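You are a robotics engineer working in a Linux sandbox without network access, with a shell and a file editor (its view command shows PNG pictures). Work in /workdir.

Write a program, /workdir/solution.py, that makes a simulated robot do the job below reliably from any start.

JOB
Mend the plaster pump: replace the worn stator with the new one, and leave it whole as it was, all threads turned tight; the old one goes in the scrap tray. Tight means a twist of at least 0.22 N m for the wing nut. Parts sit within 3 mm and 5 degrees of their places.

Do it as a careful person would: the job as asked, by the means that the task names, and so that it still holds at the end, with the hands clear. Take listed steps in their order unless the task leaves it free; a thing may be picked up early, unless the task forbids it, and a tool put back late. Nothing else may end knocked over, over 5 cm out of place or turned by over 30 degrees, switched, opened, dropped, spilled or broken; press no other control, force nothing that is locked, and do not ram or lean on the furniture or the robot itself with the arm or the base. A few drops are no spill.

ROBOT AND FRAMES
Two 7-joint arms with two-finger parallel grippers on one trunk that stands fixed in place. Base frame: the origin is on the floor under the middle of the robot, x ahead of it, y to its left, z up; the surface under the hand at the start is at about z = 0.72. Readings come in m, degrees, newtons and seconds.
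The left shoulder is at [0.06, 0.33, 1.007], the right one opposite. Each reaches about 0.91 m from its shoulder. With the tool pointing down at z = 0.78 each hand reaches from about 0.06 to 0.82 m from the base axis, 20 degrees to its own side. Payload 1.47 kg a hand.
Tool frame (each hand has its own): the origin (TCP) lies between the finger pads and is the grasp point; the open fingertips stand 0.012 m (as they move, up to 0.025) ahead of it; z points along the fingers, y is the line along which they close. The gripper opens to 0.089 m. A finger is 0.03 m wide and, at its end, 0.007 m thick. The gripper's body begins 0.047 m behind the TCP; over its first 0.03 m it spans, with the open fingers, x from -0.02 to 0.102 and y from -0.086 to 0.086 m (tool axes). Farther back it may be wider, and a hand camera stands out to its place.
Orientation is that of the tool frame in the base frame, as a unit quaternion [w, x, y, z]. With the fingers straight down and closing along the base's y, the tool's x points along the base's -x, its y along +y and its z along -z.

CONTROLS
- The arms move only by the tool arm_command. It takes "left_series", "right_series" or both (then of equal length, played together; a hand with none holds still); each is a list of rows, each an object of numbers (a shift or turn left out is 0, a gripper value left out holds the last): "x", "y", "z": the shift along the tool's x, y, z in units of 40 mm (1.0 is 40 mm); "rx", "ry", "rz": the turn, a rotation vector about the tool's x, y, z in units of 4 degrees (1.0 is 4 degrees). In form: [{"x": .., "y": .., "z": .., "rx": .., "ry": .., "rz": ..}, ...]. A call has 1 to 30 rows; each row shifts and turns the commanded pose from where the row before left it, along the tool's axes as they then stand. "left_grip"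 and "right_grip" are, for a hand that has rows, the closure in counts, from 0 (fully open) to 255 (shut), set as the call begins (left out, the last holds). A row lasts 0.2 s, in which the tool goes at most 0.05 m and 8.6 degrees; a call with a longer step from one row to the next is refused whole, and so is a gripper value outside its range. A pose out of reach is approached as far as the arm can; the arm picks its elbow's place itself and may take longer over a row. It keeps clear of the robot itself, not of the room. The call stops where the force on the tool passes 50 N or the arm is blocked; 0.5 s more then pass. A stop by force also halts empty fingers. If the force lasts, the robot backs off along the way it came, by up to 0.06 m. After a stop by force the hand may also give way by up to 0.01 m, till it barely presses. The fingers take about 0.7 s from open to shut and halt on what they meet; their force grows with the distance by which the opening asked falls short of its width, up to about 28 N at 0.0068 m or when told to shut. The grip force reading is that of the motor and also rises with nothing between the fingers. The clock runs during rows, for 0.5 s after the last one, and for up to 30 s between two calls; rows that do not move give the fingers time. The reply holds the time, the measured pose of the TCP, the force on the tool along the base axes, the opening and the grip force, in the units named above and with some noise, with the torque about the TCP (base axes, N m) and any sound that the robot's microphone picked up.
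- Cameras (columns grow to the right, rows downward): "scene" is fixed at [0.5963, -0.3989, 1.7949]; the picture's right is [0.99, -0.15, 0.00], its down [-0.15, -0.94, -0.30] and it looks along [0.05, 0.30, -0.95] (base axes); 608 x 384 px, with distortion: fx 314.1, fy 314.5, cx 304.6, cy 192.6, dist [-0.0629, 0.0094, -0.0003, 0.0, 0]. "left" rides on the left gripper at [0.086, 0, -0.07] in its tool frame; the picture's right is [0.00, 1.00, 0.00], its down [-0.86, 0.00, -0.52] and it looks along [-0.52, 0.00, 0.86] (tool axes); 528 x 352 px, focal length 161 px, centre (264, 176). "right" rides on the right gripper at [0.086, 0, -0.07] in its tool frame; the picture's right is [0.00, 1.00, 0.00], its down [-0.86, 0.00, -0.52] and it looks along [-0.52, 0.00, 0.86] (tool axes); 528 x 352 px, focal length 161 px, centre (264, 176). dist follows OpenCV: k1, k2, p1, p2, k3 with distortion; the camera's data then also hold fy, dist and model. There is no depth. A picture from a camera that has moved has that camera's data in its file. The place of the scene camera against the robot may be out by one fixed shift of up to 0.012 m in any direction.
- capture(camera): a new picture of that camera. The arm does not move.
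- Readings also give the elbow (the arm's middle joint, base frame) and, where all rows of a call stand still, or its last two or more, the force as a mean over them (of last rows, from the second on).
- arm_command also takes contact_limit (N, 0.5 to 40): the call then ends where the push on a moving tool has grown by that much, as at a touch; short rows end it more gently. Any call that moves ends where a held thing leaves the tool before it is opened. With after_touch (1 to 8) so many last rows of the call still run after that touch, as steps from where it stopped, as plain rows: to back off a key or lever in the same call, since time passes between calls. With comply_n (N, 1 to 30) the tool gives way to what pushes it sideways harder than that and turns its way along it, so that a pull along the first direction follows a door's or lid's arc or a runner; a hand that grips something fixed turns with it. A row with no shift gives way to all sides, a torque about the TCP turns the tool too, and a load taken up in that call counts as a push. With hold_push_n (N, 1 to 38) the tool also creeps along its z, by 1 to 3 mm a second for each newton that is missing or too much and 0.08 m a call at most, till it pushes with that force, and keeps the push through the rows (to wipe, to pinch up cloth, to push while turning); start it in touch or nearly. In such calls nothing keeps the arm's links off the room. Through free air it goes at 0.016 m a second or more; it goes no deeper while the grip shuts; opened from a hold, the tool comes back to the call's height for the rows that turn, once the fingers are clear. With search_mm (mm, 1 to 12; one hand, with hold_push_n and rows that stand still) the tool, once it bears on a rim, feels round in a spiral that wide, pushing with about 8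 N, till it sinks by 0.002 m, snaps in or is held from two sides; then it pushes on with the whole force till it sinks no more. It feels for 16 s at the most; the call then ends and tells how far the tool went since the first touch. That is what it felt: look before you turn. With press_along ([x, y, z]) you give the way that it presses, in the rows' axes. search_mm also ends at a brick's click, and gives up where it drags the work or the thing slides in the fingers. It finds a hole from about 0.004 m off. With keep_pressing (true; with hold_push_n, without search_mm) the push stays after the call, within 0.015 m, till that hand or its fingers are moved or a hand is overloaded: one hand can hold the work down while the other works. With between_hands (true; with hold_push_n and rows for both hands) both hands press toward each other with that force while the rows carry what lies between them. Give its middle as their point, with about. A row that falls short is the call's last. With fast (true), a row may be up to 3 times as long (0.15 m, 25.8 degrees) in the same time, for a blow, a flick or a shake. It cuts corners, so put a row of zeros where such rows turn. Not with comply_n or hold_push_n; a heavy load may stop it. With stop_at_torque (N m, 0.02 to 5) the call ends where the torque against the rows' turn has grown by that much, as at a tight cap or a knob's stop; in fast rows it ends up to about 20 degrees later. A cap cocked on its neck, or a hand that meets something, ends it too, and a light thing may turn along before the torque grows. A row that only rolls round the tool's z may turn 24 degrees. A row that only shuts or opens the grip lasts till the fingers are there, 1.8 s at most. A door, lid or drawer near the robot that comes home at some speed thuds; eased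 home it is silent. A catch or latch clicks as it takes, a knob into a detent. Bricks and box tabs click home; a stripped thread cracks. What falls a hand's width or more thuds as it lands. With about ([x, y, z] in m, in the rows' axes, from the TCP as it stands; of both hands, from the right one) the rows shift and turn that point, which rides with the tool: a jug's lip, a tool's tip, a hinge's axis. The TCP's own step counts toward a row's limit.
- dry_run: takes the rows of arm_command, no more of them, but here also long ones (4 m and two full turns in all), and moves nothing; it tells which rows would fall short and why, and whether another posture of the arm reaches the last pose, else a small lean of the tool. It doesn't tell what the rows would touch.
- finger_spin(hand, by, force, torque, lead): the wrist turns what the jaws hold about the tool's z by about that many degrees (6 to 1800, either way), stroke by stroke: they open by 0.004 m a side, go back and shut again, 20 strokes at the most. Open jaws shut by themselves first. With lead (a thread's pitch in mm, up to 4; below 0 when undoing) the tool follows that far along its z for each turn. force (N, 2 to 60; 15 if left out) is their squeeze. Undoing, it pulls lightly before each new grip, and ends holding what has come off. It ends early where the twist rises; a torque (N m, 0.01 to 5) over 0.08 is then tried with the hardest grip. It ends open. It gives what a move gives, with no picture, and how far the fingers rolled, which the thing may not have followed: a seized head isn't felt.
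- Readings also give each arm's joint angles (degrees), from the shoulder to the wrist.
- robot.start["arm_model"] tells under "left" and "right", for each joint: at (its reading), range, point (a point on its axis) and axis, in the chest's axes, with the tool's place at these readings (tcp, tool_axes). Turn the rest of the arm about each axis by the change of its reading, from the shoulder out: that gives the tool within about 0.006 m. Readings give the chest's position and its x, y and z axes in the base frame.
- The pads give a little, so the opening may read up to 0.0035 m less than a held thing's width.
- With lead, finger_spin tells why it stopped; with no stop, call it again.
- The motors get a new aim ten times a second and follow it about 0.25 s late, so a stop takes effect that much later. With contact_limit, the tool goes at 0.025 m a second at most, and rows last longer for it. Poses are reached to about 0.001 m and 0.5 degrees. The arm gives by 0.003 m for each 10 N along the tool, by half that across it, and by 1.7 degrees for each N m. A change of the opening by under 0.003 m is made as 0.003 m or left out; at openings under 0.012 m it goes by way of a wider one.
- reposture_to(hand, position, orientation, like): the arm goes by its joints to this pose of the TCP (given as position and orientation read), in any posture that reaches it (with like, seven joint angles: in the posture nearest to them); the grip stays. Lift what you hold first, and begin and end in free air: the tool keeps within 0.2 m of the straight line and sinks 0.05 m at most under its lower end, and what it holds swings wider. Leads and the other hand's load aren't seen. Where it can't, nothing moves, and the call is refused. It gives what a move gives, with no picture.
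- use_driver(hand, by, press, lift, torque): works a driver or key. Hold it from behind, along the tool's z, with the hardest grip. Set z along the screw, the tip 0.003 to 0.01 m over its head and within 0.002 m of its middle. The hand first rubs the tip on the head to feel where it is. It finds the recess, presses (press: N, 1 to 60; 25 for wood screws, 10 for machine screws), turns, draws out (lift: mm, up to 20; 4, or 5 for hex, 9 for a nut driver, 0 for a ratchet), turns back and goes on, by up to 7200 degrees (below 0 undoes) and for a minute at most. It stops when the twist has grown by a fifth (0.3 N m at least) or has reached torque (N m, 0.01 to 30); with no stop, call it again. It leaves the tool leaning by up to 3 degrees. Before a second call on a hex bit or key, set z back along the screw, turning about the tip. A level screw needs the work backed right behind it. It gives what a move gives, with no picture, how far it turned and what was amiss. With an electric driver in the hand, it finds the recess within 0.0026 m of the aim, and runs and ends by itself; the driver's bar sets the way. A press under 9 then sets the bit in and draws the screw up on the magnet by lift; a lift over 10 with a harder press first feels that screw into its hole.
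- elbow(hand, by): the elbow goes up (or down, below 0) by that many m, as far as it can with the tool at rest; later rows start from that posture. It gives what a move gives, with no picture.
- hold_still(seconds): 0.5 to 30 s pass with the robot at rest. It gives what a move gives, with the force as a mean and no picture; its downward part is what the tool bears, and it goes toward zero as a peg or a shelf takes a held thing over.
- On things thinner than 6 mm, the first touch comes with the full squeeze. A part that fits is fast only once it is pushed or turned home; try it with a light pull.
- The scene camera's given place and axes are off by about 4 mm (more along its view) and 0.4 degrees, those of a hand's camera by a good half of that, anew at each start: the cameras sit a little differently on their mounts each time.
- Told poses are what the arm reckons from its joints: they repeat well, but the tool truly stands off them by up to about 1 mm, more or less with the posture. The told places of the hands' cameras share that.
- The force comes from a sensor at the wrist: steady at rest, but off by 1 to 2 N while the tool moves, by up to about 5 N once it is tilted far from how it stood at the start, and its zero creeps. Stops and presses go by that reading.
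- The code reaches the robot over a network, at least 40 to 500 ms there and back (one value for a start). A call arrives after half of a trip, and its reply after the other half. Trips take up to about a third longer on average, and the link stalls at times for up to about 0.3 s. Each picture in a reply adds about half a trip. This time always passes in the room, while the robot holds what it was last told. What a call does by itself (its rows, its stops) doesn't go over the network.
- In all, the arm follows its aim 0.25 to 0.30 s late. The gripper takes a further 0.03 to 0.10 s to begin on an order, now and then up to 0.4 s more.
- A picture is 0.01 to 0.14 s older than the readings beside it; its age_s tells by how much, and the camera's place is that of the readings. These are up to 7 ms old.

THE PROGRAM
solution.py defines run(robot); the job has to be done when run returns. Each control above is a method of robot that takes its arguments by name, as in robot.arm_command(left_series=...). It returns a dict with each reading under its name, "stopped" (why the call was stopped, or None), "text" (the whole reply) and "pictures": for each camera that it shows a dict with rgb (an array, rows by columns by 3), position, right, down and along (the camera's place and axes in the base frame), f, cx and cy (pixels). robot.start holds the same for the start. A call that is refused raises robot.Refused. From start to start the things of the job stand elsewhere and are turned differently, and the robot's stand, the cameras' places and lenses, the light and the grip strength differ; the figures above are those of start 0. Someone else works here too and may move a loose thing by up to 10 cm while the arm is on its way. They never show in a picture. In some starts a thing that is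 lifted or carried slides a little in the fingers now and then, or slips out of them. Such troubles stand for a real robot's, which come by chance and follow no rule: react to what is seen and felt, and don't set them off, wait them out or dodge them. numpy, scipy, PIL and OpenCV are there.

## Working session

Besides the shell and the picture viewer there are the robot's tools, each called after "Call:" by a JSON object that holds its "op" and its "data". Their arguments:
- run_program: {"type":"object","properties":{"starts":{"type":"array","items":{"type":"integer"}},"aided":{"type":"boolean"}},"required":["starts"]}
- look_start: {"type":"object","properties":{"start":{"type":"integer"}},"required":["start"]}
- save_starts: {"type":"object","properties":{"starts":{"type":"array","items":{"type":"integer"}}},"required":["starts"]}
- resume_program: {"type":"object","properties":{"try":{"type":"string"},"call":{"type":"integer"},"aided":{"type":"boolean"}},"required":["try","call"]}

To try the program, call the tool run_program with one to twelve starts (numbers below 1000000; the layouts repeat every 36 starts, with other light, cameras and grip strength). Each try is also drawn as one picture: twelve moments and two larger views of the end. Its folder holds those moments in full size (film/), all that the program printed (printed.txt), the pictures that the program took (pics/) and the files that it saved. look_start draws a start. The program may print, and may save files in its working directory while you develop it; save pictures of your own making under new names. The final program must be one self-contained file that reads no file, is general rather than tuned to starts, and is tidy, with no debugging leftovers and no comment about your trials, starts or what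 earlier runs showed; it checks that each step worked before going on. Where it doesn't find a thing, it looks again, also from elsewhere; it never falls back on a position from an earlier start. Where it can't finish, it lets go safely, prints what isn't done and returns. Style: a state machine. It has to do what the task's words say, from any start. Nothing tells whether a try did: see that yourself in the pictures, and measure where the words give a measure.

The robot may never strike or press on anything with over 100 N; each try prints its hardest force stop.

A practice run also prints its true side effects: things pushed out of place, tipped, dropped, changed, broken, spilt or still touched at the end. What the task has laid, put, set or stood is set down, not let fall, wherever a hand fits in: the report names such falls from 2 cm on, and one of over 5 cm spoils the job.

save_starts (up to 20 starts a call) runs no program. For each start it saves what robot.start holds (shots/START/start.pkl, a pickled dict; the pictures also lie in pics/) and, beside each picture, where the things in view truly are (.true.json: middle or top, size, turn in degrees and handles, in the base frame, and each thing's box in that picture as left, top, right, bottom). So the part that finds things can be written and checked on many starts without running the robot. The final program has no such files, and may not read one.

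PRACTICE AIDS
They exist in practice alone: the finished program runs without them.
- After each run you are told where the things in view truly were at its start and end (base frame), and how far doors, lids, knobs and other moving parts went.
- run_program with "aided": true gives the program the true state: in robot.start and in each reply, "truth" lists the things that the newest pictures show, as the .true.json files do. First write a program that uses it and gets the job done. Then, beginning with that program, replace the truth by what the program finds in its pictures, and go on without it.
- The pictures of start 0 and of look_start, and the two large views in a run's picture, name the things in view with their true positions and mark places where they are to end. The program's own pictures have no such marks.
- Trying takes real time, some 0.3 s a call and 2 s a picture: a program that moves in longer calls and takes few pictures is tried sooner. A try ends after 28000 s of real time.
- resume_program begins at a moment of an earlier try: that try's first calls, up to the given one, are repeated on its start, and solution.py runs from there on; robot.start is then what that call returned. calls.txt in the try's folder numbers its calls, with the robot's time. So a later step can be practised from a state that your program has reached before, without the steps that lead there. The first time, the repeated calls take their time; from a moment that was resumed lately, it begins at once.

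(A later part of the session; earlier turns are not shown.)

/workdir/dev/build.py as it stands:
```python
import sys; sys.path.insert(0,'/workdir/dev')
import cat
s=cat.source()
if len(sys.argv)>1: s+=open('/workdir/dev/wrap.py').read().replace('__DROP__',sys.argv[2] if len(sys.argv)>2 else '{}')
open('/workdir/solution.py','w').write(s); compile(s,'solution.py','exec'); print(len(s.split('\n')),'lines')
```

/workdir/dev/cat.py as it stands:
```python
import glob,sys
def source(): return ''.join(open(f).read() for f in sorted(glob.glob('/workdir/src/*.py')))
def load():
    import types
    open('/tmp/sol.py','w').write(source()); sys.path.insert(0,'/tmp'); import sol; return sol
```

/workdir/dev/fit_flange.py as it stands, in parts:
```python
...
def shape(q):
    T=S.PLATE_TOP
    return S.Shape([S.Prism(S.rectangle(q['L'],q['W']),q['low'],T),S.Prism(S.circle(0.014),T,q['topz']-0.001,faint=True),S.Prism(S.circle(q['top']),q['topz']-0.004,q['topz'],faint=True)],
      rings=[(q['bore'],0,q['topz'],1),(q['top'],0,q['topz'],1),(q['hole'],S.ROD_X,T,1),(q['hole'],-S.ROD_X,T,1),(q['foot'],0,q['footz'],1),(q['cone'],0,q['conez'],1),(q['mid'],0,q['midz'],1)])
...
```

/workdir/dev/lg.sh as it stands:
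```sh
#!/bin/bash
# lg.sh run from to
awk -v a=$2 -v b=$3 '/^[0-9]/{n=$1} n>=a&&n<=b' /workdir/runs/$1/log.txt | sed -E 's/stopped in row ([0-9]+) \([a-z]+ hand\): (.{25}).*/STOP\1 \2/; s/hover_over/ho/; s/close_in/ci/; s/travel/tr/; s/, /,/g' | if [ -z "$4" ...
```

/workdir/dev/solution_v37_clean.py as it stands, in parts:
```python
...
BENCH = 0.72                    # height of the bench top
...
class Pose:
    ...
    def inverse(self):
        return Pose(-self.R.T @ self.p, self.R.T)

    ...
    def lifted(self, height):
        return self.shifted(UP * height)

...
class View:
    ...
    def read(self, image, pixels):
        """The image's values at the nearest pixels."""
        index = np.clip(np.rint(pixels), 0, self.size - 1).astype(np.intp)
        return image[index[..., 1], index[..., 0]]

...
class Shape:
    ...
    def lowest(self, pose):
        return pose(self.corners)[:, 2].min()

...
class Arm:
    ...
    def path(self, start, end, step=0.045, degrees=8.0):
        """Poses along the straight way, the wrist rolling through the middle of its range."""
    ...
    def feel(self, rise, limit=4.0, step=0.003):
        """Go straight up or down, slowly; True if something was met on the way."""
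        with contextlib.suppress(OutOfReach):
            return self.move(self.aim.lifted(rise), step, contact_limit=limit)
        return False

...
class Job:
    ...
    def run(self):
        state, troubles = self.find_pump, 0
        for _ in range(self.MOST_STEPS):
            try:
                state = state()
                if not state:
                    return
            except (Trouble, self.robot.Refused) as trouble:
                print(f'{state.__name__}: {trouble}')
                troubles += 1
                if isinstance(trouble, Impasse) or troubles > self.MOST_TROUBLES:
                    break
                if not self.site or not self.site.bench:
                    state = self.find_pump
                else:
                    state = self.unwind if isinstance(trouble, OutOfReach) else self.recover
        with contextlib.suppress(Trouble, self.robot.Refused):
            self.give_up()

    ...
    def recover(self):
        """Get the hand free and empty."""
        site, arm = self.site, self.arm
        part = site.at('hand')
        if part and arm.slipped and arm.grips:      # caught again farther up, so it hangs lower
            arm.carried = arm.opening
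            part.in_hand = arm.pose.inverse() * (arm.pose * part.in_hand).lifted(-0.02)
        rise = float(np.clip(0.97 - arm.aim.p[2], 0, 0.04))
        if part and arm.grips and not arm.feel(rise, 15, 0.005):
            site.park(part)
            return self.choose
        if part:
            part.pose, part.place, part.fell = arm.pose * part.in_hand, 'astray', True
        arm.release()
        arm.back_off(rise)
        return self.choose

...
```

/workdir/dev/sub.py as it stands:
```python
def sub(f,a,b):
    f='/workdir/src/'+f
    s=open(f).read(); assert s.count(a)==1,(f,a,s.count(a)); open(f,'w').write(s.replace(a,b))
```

Call:
{"op": "run_program", "data": {"starts": [207,216,217,218,219,220,221,222,223,224,225,226], "aided": true}}

```text
start 207: the program ran to its end; ended at 809 s after 324 calls; force stops 0; side effects: none; picture: runs/034_start207/film.png
truly, at the start (base frame, m): new stator middle [0.492, 0.459, 0.77], turned -74.0 degrees; outlet flange middle [0.565, 0.365, 0.869], turned 0.0 degrees; wing nut middle [0.507, 0.365, 0.867], turned 0.0 degrees; wing nut middle [0.623, 0.365, 0.867], turned 0.0 degrees; worn stator middle [0.565, 0.365, 0.796], turned 0.0 degrees; worm scrap top [0.351, 0.344, 0.724], turned -8.0 degrees; pump leaflet middle [0.556, 0.652, 0.853], turned -6.0 degrees; scrap tray middle [0.351, 0.344, 0.737], turned -8.0 degrees
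truly, at the end (base frame, m): new stator middle [0.566, 0.365, 0.796], turned -119.0 degrees; outlet flange middle [0.566, 0.365, 0.869], turned 0.0 degrees; wing nut middle [0.507, 0.365, 0.867], turned 60.0 degrees; wing nut middle [0.623, 0.365, 0.867], turned 54.0 degrees; worn stator middle [0.35, 0.346, 0.774], turned 5.0 degrees; worm scrap top [0.351, 0.344, 0.724], turned -8.0 degrees
[284 t739] nut tightened to 0.41 N m
[294 t755] nut tightened to 0.40 N m
[303 t770] nut tightened to 0.46 N m
[312 t784] nut tightened to 0.45 N m
[324 t809] the pump is mended
calls 324 pics 24 clock 809.0 real 1141

start 216: the program ran to its end; ended at 912 s after 360 calls; force stops 0; side effects: none; picture: runs/034_start216/film.png
truly, at the start (base frame, m): new stator middle [0.683, -0.327, 0.77], turned -128.0 degrees; outlet flange middle [0.658, -0.141, 0.869], turned -45.0 degrees; wing nut middle [0.617, -0.1, 0.867], turned -45.0 degrees; wing nut middle [0.699, -0.182, 0.867], turned -45.0 degrees; worn stator middle [0.658, -0.141, 0.796], turned -45.0 degrees; worm scrap top [0.427, -0.076, 0.724], turned -58.0 degrees
truly, at the end (base frame, m): new stator middle [0.658, -0.141, 0.796], turned -142.0 degrees; outlet flange middle [0.658, -0.142, 0.869], turned -46.0 degrees; wing nut middle [0.617, -0.1, 0.867], turned 78.0 degrees; wing nut middle [0.699, -0.182, 0.867], turned -123.0 degrees; worn stator middle [0.426, -0.076, 0.774], turned 0.0 degrees; worm scrap top [0.427, -0.076, 0.724], turned -58.0 degrees
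truly, parts that move: caulking gun trigger turns from 0 (shut) to 24 (open) degrees: -0 at the start, -0 to -0 on the way, -0 at the end
[84 t241] unscrew_nut: the part slipped out of the fingers
[149 t379] fit_flange: the flange is not where it was
[235 t608] start_nut: the part slipped out of the fingers
[320 t844] nut tightened to 0.40 N m
[330 t859] nut tightened to 0.51 N m
[339 t872] nut tightened to 0.54 N m
[348 t885] nut tightened to 0.60 N m
[360 t912] the pump is mended
calls 360 pics 36 clock 912.0 real 1378

start 217: the program ran to its end; ended at 792 s after 325 calls; force stops 0; side effects: none; picture: runs/034_start217/film.png
truly, at the start (base frame, m): new stator middle [0.843, -0.153, 0.77], turned 152.0 degrees; outlet flange middle [0.658, -0.212, 0.869], turned -45.0 degrees; wing nut middle [0.617, -0.171, 0.867], turned -45.0 degrees; wing nut middle [0.699, -0.253, 0.867], turned -45.0 degrees; worn stator middle [0.658, -0.212, 0.796], turned -45.0 degrees; worm scrap top [0.496, -0.067, 0.724], turned -51.0 degrees; scrap tray middle [0.496, -0.067, 0.737], turned -51.0 degrees
truly, at the end (base frame, m): new stator middle [0.658, -0.211, 0.796], turned 107.0 degrees; outlet flange middle [0.659, -0.212, 0.869], turned -45.0 degrees; wing nut middle [0.617, -0.171, 0.867], turned 72.0 degrees; wing nut middle [0.699, -0.253, 0.867], turned 51.0 degrees; worn stator middle [0.494, -0.062, 0.774], turned 0.0 degrees; worm scrap top [0.496, -0.067, 0.724], turned -51.0 degrees; caulking gun trigger middle [0.405, 0.545, 0.845], turned to -0.0 degrees (shut 0.0, open 24.0); caulking gun middle [0.465, 0.521, 0.846], turned -45.0 degrees
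truly, parts that move: caulking gun trigger turns from 0 (shut) to 24 (open) degrees: -0 at the start, -0 to -0 on the way, -0 at the end
[285 t719] nut tightened to 0.34 N m
[295 t736] nut tightened to 0.47 N m
[304 t750] nut tightened to 0.52 N m
[313 t765] nut tightened to 0.62 N m
[325 t792] the pump is mended
calls 325 pics 24 clock 791.8 real 1103

start 218: the program ran to its end; ended at 762 s after 325 calls; force stops 0; side effects: none; picture: runs/034_start218/film.png
truly, at the start (base frame, m): new stator middle [0.501, 0.32, 0.77], turned 125.0 degrees; outlet flange middle [0.515, 0.465, 0.869], turned 0.0 degrees; wing nut middle [0.457, 0.465, 0.867], turned 0.0 degrees; wing nut middle [0.573, 0.465, 0.867], turned 0.0 degrees; worn stator middle [0.515, 0.465, 0.796], turned 0.0 degrees; worm scrap top [0.309, 0.39, 0.724], turned 30.0 degrees; pump leaflet middle [0.47, 0.717, 0.853], turned 3.0 degrees; scrap tray middle [0.309, 0.39, 0.737], turned 30.0 degrees
truly, at the end (base frame, m): new stator middle [0.514, 0.465, 0.796], turned 140.0 degrees; outlet flange middle [0.515, 0.464, 0.869], turned 0.0 degrees; wing nut middle [0.457, 0.465, 0.867], turned 80.0 degrees; wing nut middle [0.573, 0.465, 0.867], turned 57.0 degrees; worn stator middle [0.321, 0.398, 0.774], turned 0.0 degrees; worm scrap top [0.309, 0.39, 0.724], turned 30.0 degrees
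[281 t691] nut tightened to 0.40 N m
[291 t707] nut tightened to 0.41 N m
[304 t726] nut tightened to 0.42 N m
[313 t740] nut tightened to 0.61 N m
[325 t762] the pump is mended
calls 325 pics 24 clock 762.0 real 1116

start 219: the program ran to its end; ended at 946 s after 359 calls; force stops 0; side effects: none; picture: runs/034_start219/film.png
truly, at the start (base frame, m): new stator middle [0.611, 0.058, 0.77], turned 16.0 degrees; outlet flange middle [0.615, 0.215, 0.869], turned 0.0 degrees; wing nut middle [0.557, 0.215, 0.867], turned 0.0 degrees; wing nut middle [0.673, 0.215, 0.867], turned 0.0 degrees; worn stator middle [0.615, 0.215, 0.796], turned 0.0 degrees; worm scrap top [0.409, 0.141, 0.724], turned -9.0 degrees; pump leaflet middle [0.688, 0.468, 0.853], turned 4.0 degrees
truly, at the end (base frame, m): new stator middle [0.614, 0.216, 0.796], turned 30.0 degrees; outlet flange middle [0.616, 0.215, 0.869], turned 0.0 degrees; wing nut middle [0.557, 0.215, 0.867], turned -131.0 degrees; wing nut middle [0.673, 0.215, 0.867], turned 31.0 degrees; worn stator middle [0.408, 0.14, 0.774], turned -15.0 degrees; worm scrap top [0.409, 0.141, 0.724], turned -9.0 degrees
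[135 t363] fit_stator: the part slipped out of the fingers
[190 t486] start_nut: the wing nut was not caught by the fingers
[319 t869] nut tightened to 0.38 N m
[329 t886] nut tightened to 0.47 N m
[338 t902] nut tightened to 0.35 N m
[347 t918] nut tightened to 0.63 N m
[359 t946] the pump is mended
calls 359 pics 33 clock 945.7 real 1329

start 220: the program ran to its end; ended at 846 s after 327 calls; force stops 0; side effects: none; picture: runs/034_start220/film.png
truly, at the start (base frame, m): new stator middle [0.805, -0.195, 0.77], turned -66.0 degrees; outlet flange middle [0.658, -0.141, 0.869], turned -45.0 degrees; wing nut middle [0.617, -0.1, 0.867], turned -45.0 degrees; wing nut middle [0.699, -0.182, 0.867], turned -45.0 degrees; worn stator middle [0.658, -0.141, 0.796], turned -45.0 degrees; worm scrap top [0.494, -0.013, 0.724], turned -20.0 degrees; scrap tray middle [0.494, -0.013, 0.737], turned -20.0 degrees
truly, at the end (base frame, m): new stator middle [0.658, -0.14, 0.796], turned -126.0 degrees; outlet flange middle [0.658, -0.141, 0.869], turned -45.0 degrees; wing nut middle [0.617, -0.1, 0.867], turned 83.0 degrees; wing nut middle [0.699, -0.182, 0.867], turned 54.0 degrees; worn stator middle [0.494, -0.01, 0.774], turned 0.0 degrees; worm scrap top [0.494, -0.013, 0.724], turned -20.0 degrees
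[285 t763] nut tightened to 0.40 N m
[295 t780] nut tightened to 0.55 N m
[306 t799] nut tightened to 0.36 N m
[315 t816] nut tightened to 0.65 N m
[327 t845] the pump is mended
calls 327 pics 24 clock 845.4 real 1247

start 221: the program ran to its end; ended at 752 s after 322 calls; force stops 0; side effects: none; picture: runs/034_start221/film.png
truly, at the start (base frame, m): new stator middle [0.637, -0.359, 0.77], turned 125.0 degrees; outlet flange middle [0.658, -0.141, 0.869], turned -45.0 degrees; wing nut middle [0.617, -0.1, 0.867], turned -45.0 degrees; wing nut middle [0.699, -0.182, 0.867], turned -45.0 degrees; worn stator middle [0.658, -0.141, 0.796], turned -45.0 degrees; worm scrap top [0.615, 0.089, 0.724], turned -18.0 degrees; scrap tray middle [0.615, 0.089, 0.737], turned -18.0 degrees
truly, at the end (base frame, m): new stator middle [0.659, -0.141, 0.796], turned 110.0 degrees; outlet flange middle [0.658, -0.141, 0.869], turned -45.0 degrees; wing nut middle [0.617, -0.1, 0.867], turned 86.0 degrees; wing nut middle [0.699, -0.182, 0.867], turned 55.0 degrees; worn stator middle [0.592, 0.081, 0.774], turned 15.0 degrees; worm scrap top [0.615, 0.089, 0.724], turned -18.0 degrees; caulking gun trigger middle [0.405, 0.616, 0.845], turned to -0.0 degrees (shut 0.0, open 24.0)
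truly, parts that move: caulking gun trigger turns from 0 (shut) to 24 (open) degrees: -0 at the start, -0 to -0 on the way, -0 at the end
[283 t684] nut tightened to 0.35 N m
[292 t698] nut tightened to 0.55 N m
[301 t712] nut tightened to 0.35 N m
[310 t726] nut tightened to 0.61 N m
[322 t752] the pump is mended
calls 322 pics 24 clock 751.8 real 1066

start 222: the program ran to its end; ended at 743 s after 328 calls; force stops 0; side effects: none; picture: runs/034_start222/film.png
truly, at the start (base frame, m): new stator middle [0.793, -0.192, 0.77], turned -22.0 degrees; outlet flange middle [0.693, -0.247, 0.869], turned -45.0 degrees; wing nut middle [0.652, -0.206, 0.867], turned -45.0 degrees; wing nut middle [0.734, -0.288, 0.867], turned -45.0 degrees; worn stator middle [0.693, -0.247, 0.796], turned -45.0 degrees; worm scrap top [0.518, -0.12, 0.724], turned -47.0 degrees; scrap tray middle [0.518, -0.12, 0.737], turned -47.0 degrees
truly, at the end (base frame, m): new stator middle [0.693, -0.247, 0.796], turned -67.0 degrees; outlet flange middle [0.693, -0.247, 0.869], turned -45.0 degrees; wing nut middle [0.652, -0.206, 0.867], turned 75.0 degrees; wing nut middle [0.734, -0.288, 0.867], turned 47.0 degrees; worn stator middle [0.517, -0.12, 0.774], turned 0.0 degrees; worm scrap top [0.518, -0.12, 0.724], turned -47.0 degrees; caulking gun trigger middle [0.44, 0.509, 0.845], turned to -0.0 degrees (shut 0.0, open 24.0); caulking gun middle [0.5, 0.486, 0.846], turned -45.0 degrees
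truly, parts that move: caulking gun trigger turns from 0 (shut) to 24 (open) degrees: -0 at the start, -0 to -0 on the way, -0 at the end
[288 t675] nut tightened to 0.35 N m
[298 t690] nut tightened to 0.49 N m
[307 t704] nut tightened to 0.38 N m
[316 t717] nut tightened to 0.55 N m
[328 t743] the pump is mended
calls 328 pics 24 clock 743.4 real 1114

start 223: the program ran to its end; ended at 805 s after 325 calls; force stops 0; side effects: none; picture: runs/034_start223/film.png
truly, at the start (base frame, m): new stator middle [0.775, -0.245, 0.77], turned 56.0 degrees; outlet flange middle [0.658, -0.141, 0.869], turned -45.0 degrees; wing nut middle [0.617, -0.1, 0.867], turned -45.0 degrees; wing nut middle [0.699, -0.182, 0.867], turned -45.0 degrees; worn stator middle [0.658, -0.141, 0.796], turned -45.0 degrees; worm scrap top [0.539, 0.061, 0.724], turned -43.0 degrees; scrap tray middle [0.539, 0.061, 0.737], turned -43.0 degrees
truly, at the end (base frame, m): new stator middle [0.658, -0.14, 0.796], turned 12.0 degrees; outlet flange middle [0.658, -0.14, 0.869], turned -45.0 degrees; wing nut middle [0.617, -0.1, 0.867], turned 88.0 degrees; wing nut middle [0.699, -0.182, 0.867], turned 52.0 degrees; worn stator middle [0.536, 0.065, 0.774], turned 15.0 degrees; worm scrap top [0.539, 0.061, 0.724], turned -43.0 degrees; caulking gun trigger middle [0.405, 0.616, 0.845], turned to -0.0 degrees (shut 0.0, open 24.0)
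truly, parts that move: caulking gun trigger turns from 0 (shut) to 24 (open) degrees: -0 at the start, -0 to -0 on the way, -0 at the end
[283 t729] nut tightened to 0.40 N m
[293 t746] nut tightened to 0.57 N m
[304 t763] nut tightened to 0.36 N m
[313 t778] nut tightened to 0.64 N m
[325 t805] the pump is mended
calls 325 pics 25 clock 805.3 real 1139

start 224: the program ran to its end; ended at 1137 s after 427 calls; force stops 0; side effects: none; picture: runs/034_start224/film.png
truly, at the start (base frame, m): new stator middle [0.712, 0.465, 0.77], turned -153.0 degrees; outlet flange middle [0.565, 0.415, 0.869], turned 0.0 degrees; wing nut middle [0.507, 0.415, 0.867], turned 0.0 degrees; wing nut middle [0.623, 0.415, 0.867], turned 0.0 degrees; worn stator middle [0.565, 0.415, 0.796], turned 0.0 degrees; worm scrap top [0.342, 0.299, 0.724], turned -13.0 degrees; scrap tray middle [0.342, 0.299, 0.737], turned -13.0 degrees; pump leaflet middle [0.572, 0.738, 0.853], turned 17.0 degrees
truly, at the end (base frame, m): new stator middle [0.564, 0.416, 0.796], turned 38.0 degrees; outlet flange middle [0.565, 0.415, 0.869], turned 1.0 degrees; wing nut middle [0.507, 0.415, 0.867], turned 65.0 degrees; wing nut middle [0.623, 0.415, 0.867], turned -125.0 degrees; worn stator middle [0.337, 0.297, 0.774], turned -15.0 degrees; worm scrap top [0.342, 0.299, 0.724], turned -13.0 degrees
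[83 t247] unscrew_nut: the part slipped out of the fingers
[151 t403] fit_stator: the part slipped out of the fingers
[234 t599] start_nut: the wing nut was not caught by the fingers
[253 t666] start_nut: the part slipped out of the fingers
[383 t1060] nut tightened to 0.42 N m
[393 t1076] nut tightened to 0.43 N m
[406 t1096] nut tightened to 0.42 N m
[415 t1112] nut tightened to 0.56 N m
[427 t1137] the pump is mended
calls 427 pics 45 clock 1136.6 real 1666

start 225: the program ran to its end; ended at 746 s after 318 calls; force stops 0; side effects: none; picture: runs/034_start225/film.png
truly, at the start (base frame, m): new stator middle [0.644, -0.305, 0.77], turned -59.0 degrees; outlet flange middle [0.658, -0.141, 0.869], turned -45.0 degrees; wing nut middle [0.617, -0.1, 0.867], turned -45.0 degrees; wing nut middle [0.699, -0.182, 0.867], turned -45.0 degrees; worn stator middle [0.658, -0.141, 0.796], turned -45.0 degrees; worm scrap top [0.567, 0.05, 0.724], turned -64.0 degrees; scrap tray middle [0.567, 0.05, 0.737], turned -64.0 degrees
truly, at the end (base frame, m): new stator middle [0.658, -0.142, 0.796], turned -75.0 degrees; outlet flange middle [0.658, -0.141, 0.869], turned -45.0 degrees; wing nut middle [0.617, -0.1, 0.867], turned 92.0 degrees; wing nut middle [0.699, -0.182, 0.867], turned 56.0 degrees; worn stator middle [0.565, 0.052, 0.774], turned 0.0 degrees; worm scrap top [0.567, 0.05, 0.724], turned -64.0 degrees; caulking gun trigger middle [0.405, 0.616, 0.845], turned to -0.0 degrees (shut 0.0, open 24.0)
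truly, parts that move: caulking gun trigger turns from 0 (shut) to 24 (open) degrees: -0 at the start, -0 to -0 on the way, -0 at the end
[278 t677] nut tightened to 0.35 N m
[288 t692] nut tightened to 0.47 N m
[297 t707] nut tightened to 0.34 N m
[306 t720] nut tightened to 0.51 N m
[318 t746] the pump is mended
calls 318 pics 24 clock 746.3 real 1104

start 226: the program ran to its end; ended at 886 s after 346 calls; force stops 0; side effects: none; picture: runs/034_start226/film.png
truly, at the start (base frame, m): new stator middle [0.655, -0.388, 0.77], turned -46.0 degrees; outlet flange middle [0.658, -0.212, 0.869], turned -45.0 degrees; wing nut middle [0.617, -0.171, 0.867], turned -45.0 degrees; wing nut middle [0.699, -0.253, 0.867], turned -45.0 degrees; worn stator middle [0.658, -0.212, 0.796], turned -45.0 degrees; worm scrap top [0.522, -0.064, 0.724], turned -43.0 degrees; scrap tray middle [0.522, -0.064, 0.737], turned -43.0 degrees
truly, at the end (base frame, m): new stator middle [0.658, -0.212, 0.796], turned -61.0 degrees; outlet flange middle [0.658, -0.212, 0.869], turned -44.0 degrees; wing nut middle [0.617, -0.171, 0.867], turned 71.0 degrees; wing nut middle [0.699, -0.253, 0.867], turned 53.0 degrees; worn stator middle [0.521, -0.064, 0.774], turned 0.0 degrees; worm scrap top [0.522, -0.064, 0.724], turned -43.0 degrees; caulking gun trigger middle [0.405, 0.545, 0.845], turned to -0.0 degrees (shut 0.0, open 24.0); caulking gun middle [0.465, 0.521, 0.846], turned -45.0 degrees
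truly, parts that move: caulking gun trigger turns from 0 (shut) to 24 (open) degrees: -0 at the start, -0 to -0 on the way, -0 at the end
[221 t561] start_nut: the wing nut was not caught by the fingers
[306 t812] nut tightened to 0.46 N m
[316 t828] nut tightened to 0.54 N m
[325 t843] nut tightened to 0.48 N m
[334 t858] nut tightened to 0.62 N m
[346 t886] the pump is mended
calls 346 pics 29 clock 886.4 real 1264
```

```bash
cd /workdir; python3 dev/build.py; cmp solution.py dev/solution_v37_clean.py && echo same; dev/lg.sh 034_start219 181 205 | cut -c1-190; echo; dev/lg.sh 034_start226 212 236 | cut -c1-190; echo; dev/lg.sh 034_start224 226 250 | cut -c1-190
```

```text
1948 lines
same
181 fit_flange/fit/push_home/measure_load/look PIC
182 t472 fit_flange/fit/push_home/let_go/release/jaws/pause r2 [0.6159,0.2154,0.8653] h0.0 l0 F [0.1,0.0,0.0] T0.00 o0.0864   
      # {'outle': [([0.616,0.215,0.869],0.0,0)]}
183 t474 fit_flange/fit/push_home/let_go/back_off r4 [0.6162,0.2156,0.9248] h0.0 l0 F [0.3,0.0,-0.3] T0.00 o0.0864   
184 t476 start_nut/pick/ci/tr r10 [0.4649,0.2642,0.8187] h30.0 l0 F [0.4,-0.7,0.0] T0.00 o0.0868   
185 start_nut/pick/ci/look PIC
186 t478 start_nut/pick/ci/align r1 [0.4663,0.2653,0.8185] h30.7 l0 F [0.5,-0.3,-0.2] T0.00 o0.0868   
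187 t479 start_nut/pick/ci/align r1 [0.4665,0.2654,0.8175] h30.7 l0 F [0.4,-0.3,0.0] T-0.01 o0.0864   
188 t481 start_nut/pick/ci/jaws/pause r2 [0.4665,0.2654,0.8174] h30.7 l0 F [0.5,-0.1,-0.2] T-0.01 o0.0283   
189 t484 start_nut/pick/ci r12 [0.4671,0.2663,0.7579] h30.7 l0 F [0.5,-0.4,-0.3] T-0.01 o0.0283   
      # {'wing ': [([0.526,0.321,0.731],70.0,0),([0.517,0.015,0.731],-90.0,0)]}
190 t486 start_nut/pick/take/jaws/pause r2 [0.467,0.2663,0.7579] h30.7 l0 F [0.4,-0.6,-0.2] T-0.01 o0.0000   
!!! start_nut: the wing nut was not caught by the fingers
191 t487 recover/release/jaws/pause r2 [0.467,0.2663,0.7579] h30.7 l0 F [0.3,-0.2,0.0] T-0.01 o0.0241   
192 t489 recover/back_off r2 [0.4665,0.2662,0.798] h30.7 l0 F [0.3,-0.1,0.1] T0.00 o0.0241   
193 t493 look_for_part/find/scan/tr r18 [0.4668,0.2657,0.9695] h111.2 l0 F [0.6,-0.3,-0.2] T0.00 o0.0241   
194 t495 look_for_part/find/scan/jaws/pause r2 [0.4668,0.2657,0.9694] h111.2 l0 F [0.3,-0.1,0.0] T0.00 o0.0889   
195 look_for_part/find/scan/look PIC
196 t498 look_for_part/find/scan/roll r6 [0.467,0.2657,0.9695] h-8.8 l0 F [0.5,-0.2,0.1] T0.00 o0.0889   
197 look_for_part/find/scan/look PIC
198 t501 look_for_part/find/scan/roll r6 [0.4664,0.2653,0.9694] h-128.9 l0 F [-0.2,-0.2,-0.6] T-0.01 o0.0889   
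199 look_for_part/find/scan/look PIC
200 t534 start_nut/pick/ci/tr r10 [0.5279,0.3211,0.8183] h-109.0 l0 F [1.0,-0.3,0.1] T0.00 o0.0889   
201 start_nut/pick/ci/look PIC
202 t536 start_nut/pick/ci/align r1 [0.527,0.3211,0.8183] h-109.6 l0 F [0.7,-0.5,-0.1] T0.00 o0.0889   
203 t537 start_nut/pick/ci/align r1 [0.5271,0.3212,0.8174] h-109.6 l0 F [0.6,-0.2,-0.1] T0.00 o0.0889   
204 t539 start_nut/pick/ci/jaws/pause r2 [0.5271,0.3212,0.8174] h-109.6 l0 F [0.7,-0.3,0.1] T-0.01 o0.0287   
205 t542 start_nut/pick/ci r13 [0.5273,0.3219,0.7575] h-109.6 l0 F [0.8,-0.4,0.1] T0.00 o0.0287   

212 t547 run_nut_down/screw/roll r18 [0.6163,-0.1714,0.8939] h-14.4 l0 F [-2.4,1.8,0.1] T0.03 o0.0045   
      # {'wing ': [([0.617,-0.171,0.868],166.0,0),([0.499,-0.23,0.731],-30.0,0)]}
213 t548 run_nut_down/let_go/release/jaws/pause r2 [0.6167,-0.1724,0.8938] h-14.4 l0 F [-0.5,-0.6,0.0] T0.02 o0.0288   
214 t550 run_nut_down/let_go/back_off r3 [0.6164,-0.1722,0.954] h-14.4 l0 F [-0.6,-0.4,-0.1] T0.01 o0.0288   
215 t552 start_nut/pick/ci/tr r10 [0.4979,-0.2304,0.8178] h-30.1 l0 F [-0.6,-0.1,0.1] T0.01 o0.0288   
216 start_nut/pick/ci/look PIC
217 t554 start_nut/pick/ci/align r1 [0.4991,-0.2311,0.8178] h-30.6 l0 F [-0.8,-0.3,-0.2] T0.01 o0.0288   
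218 t555 start_nut/pick/ci/align r1 [0.5,-0.2306,0.8178] h-30.0 l0 F [-0.4,-0.3,-0.2] T0.02 o0.0288   
219 t556 start_nut/pick/ci/jaws/pause r2 [0.4999,-0.2307,0.8177] h-30.0 l0 F [-0.5,-0.4,-0.1] T0.01 o0.0288   
220 t560 start_nut/pick/ci r13 [0.4996,-0.2302,0.758] h-30.0 l0 F [-0.6,-0.4,0.1] T0.02 o0.0288   
      # {'wing ': [([0.617,-0.171,0.868],166.0,0),([0.431,-0.177,0.731],-30.0,0)]}
221 t561 start_nut/pick/take/jaws/pause r2 [0.4994,-0.2302,0.7579] h-30.0 l0 F [-0.4,-0.3,0.1] T0.02 o0.0000   
!!! start_nut: the wing nut was not caught by the fingers
222 t563 recover/release/jaws/pause r2 [0.4994,-0.2302,0.7579] h-30.0 l0 F [-0.4,-0.3,0.1] T0.01 o0.0240   
223 t564 recover/back_off r2 [0.4994,-0.2305,0.7981] h-30.1 l0 F [-0.3,-0.3,0.3] T0.01 o0.0240   
224 t568 look_for_part/find/scan/tr r17 [0.4999,-0.2311,0.9699] h-107.0 l0 F [-0.2,0.0,-0.1] T0.01 o0.0240   
225 t570 look_for_part/find/scan/jaws/pause r2 [0.4999,-0.2311,0.9699] h-107.0 l0 F [-0.1,0.0,-0.2] T0.02 o0.0888   
226 look_for_part/find/scan/look PIC
227 t572 look_for_part/find/scan/roll r6 [0.5001,-0.2303,0.9698] h13.0 l0 F [-0.2,0.1,0.0] T0.02 o0.0888   
228 look_for_part/find/scan/look PIC
229 t575 look_for_part/find/scan/roll r6 [0.5002,-0.2303,0.9698] h133.1 l0 F [-0.4,-0.1,0.0] T0.02 o0.0888   
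230 look_for_part/find/scan/look PIC
231 t611 start_nut/pick/ci/tr r28 [0.4314,-0.1782,0.8184] h-29.8 l0 F [-0.2,0.0,0.5] T0.01 o0.0888   
232 start_nut/pick/ci/look PIC
233 t613 start_nut/pick/ci/align r1 [0.4309,-0.1783,0.8183] h-29.8 l0 F [-0.5,0.0,0.0] T0.02 o0.0888   
234 t614 start_nut/pick/ci/align r1 [0.4316,-0.1777,0.8172] h-30.3 l0 F [-0.4,-0.3,0.0] T0.03 o0.0888   
235 t616 start_nut/pick/ci/jaws/pause r2 [0.4315,-0.1777,0.8172] h-30.3 l0 F [-0.7,0.0,0.1] T0.03 o0.0285   
236 t619 start_nut/pick/ci r13 [0.4313,-0.1774,0.7577] h-30.3 l0 F [-0.2,-0.4,0.1] T0.02 o0.0285   

226 t583 fit_flange/fit/push_home/let_go/back_off r3 [0.5658,0.4152,0.9258] h0.5 l0 F [0.3,0.1,0.1] T-0.01 o0.0864   
227 t585 start_nut/pick/ci/tr r7 [0.6409,0.2906,0.9247] h-0.2 l0 F [0.1,0.0,0.1] T-0.02 o0.0864   
228 t591 start_nut/pick/ci/tr r22 [0.641,0.291,0.8172] h-0.2 l0 F [0.1,0.1,0.3] T-0.01 o0.0284   
229 start_nut/pick/ci/look PIC
230 t592 start_nut/pick/ci/align r1 [0.641,0.2921,0.8176] h-0.2 l0 F [0.0,-0.1,0.2] T-0.01 o0.0284   
231 t593 start_nut/pick/ci/align r1 [0.6418,0.2933,0.8177] h0.5 l0 F [0.2,0.0,0.2] T-0.01 o0.0284   
232 t594 start_nut/pick/ci/jaws/pause r2 [0.6418,0.2932,0.8177] h0.3 l0 F [0.2,0.0,0.2] T-0.01 o0.0284   
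233 t598 start_nut/pick/ci r12 [0.6421,0.2932,0.7578] h0.3 l0 F [0.2,0.1,0.6] T-0.02 o0.0284   
      # {'wing ': [([0.704,0.261,0.731],15.0,0),([0.639,0.543,0.731],-180.0,0)]}
234 t599 start_nut/pick/take/jaws/pause r2 [0.642,0.2932,0.7579] h0.3 l0 F [0.1,0.1,0.4] T-0.02 o0.0000   
!!! start_nut: the wing nut was not caught by the fingers
235 t601 recover/release/jaws/pause r2 [0.642,0.2933,0.7579] h0.3 l0 F [0.1,0.0,0.4] T-0.02 o0.0241   
236 t602 recover/back_off r2 [0.6421,0.2934,0.7976] h0.3 l0 F [0.0,0.0,-0.1] T-0.01 o0.0241   
237 t607 look_for_part/find/scan/tr r22 [0.6422,0.2924,0.9702] h116.5 l0 F [0.1,0.2,0.3] T-0.01 o0.0241   
238 t609 look_for_part/find/scan/jaws/pause r2 [0.6422,0.2925,0.9702] h116.5 l0 F [0.1,0.2,0.3] T-0.02 o0.0887   
239 look_for_part/find/scan/look PIC
240 t611 look_for_part/find/scan/roll r6 [0.6426,0.2929,0.9705] h-3.6 l0 F [0.1,0.1,0.2] T-0.02 o0.0887   
241 look_for_part/find/scan/look PIC
242 t614 look_for_part/find/scan/roll r6 [0.6419,0.2926,0.9697] h-123.5 l0 F [0.2,0.2,0.1] T-0.02 o0.0887   
243 look_for_part/find/scan/look PIC
244 t650 start_nut/pick/ci/tr r25 [0.7049,0.2628,0.818] h16.0 l0 F [0.2,0.0,0.0] T-0.01 o0.0887   
245 start_nut/pick/ci/look PIC
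246 t652 start_nut/pick/ci/align r1 [0.705,0.2628,0.8185] h16.0 l0 F [0.0,-0.2,0.4] T-0.01 o0.0887   
247 t653 start_nut/pick/ci/align r1 [0.7055,0.2617,0.8174] h15.5 l0 F [0.2,-0.1,0.3] T-0.01 o0.0887   
248 t654 start_nut/pick/ci/jaws/pause r2 [0.7055,0.2617,0.8175] h15.5 l0 F [0.1,-0.1,0.2] T-0.01 o0.0284   
249 t658 start_nut/pick/ci r13 [0.7052,0.2616,0.7572] h15.5 l0 F [0.2,0.1,0.2] T-0.01 o0.0284   
250 t659 start_nut/pick/take/jaws/pause r2 [0.7059,0.2617,0.7582] h15.5 l0 F [0.6,0.1,1.4] T-0.01 o0.0043   
      # {'wing ': [([0.704,0.261,0.732],15.0,0),([0.639,0.543,0.731],-180.0,0)]}
```

```bash
cd /workdir; python3 - <<'E'
import sys
sys.path.insert(0,'dev')
from sub import sub
sub('i_job.py',"""        if part and arm.slipped and arm.grips:      # caught again farther up, so it hangs lower
            arm.carried = arm.opening
            part.in_hand = arm.pose.inverse() * (arm.pose * part.in_hand).lifted(-0.02)
        rise = float(np.clip(0.97 - arm.aim.p[2], 0, 0.04))
        if part and arm.grips and not arm.feel(rise, 15, 0.005):
""","""        if part and arm.slipped and arm.grips and part.shape.lowest(arm.pose * part.in_hand) > BENCH + 0.008:
            arm.carried = arm.opening       # caught again in the air, farther up, so it hangs lower
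            part.in_hand = arm.pose.inverse() * (arm.pose * part.in_hand).lifted(-0.02)
        rise = float(np.clip(0.97 - arm.aim.p[2], 0, 0.04))
        if part and arm.grips and not arm.slipped and not arm.feel(rise, 15, 0.005):
""")
sub('i_job.py',"""            except (Trouble, self.robot.Refused) as trouble:
                print(f'{state.__name__}: {trouble}')
""","""            except Exception as trouble:        # whatever went wrong, the hand has to be freed safely
                print(f'{state.__name__}: {trouble}')
""")
E
python3 dev/build.py; awk 'length>120' solution.py | wc -l; diff solution.py dev/solution_v37_clean.py; python3 -c "import ast;ast.parse(open('solution.py').read())"; grep -n "open(\|truth\|pickle" solution.py
```

```text
1948 lines
0
1636c1636
<             except Exception as trouble:        # whatever went wrong, the hand has to be freed safely
---
>             except (Trouble, self.robot.Refused) as trouble:
1886,1887c1886,1887
<         if part and arm.slipped and arm.grips and part.shape.lowest(arm.pose * part.in_hand) > BENCH + 0.008:
<             arm.carried = arm.opening       # caught again in the air, farther up, so it hangs lower
---
>         if part and arm.slipped and arm.grips:      # caught again farther up, so it hangs lower
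>             arm.carried = arm.opening
1890c1890
<         if part and arm.grips and not arm.slipped and not arm.feel(rise, 15, 0.005):
---
>         if part and arm.grips and not arm.feel(rise, 15, 0.005):
```

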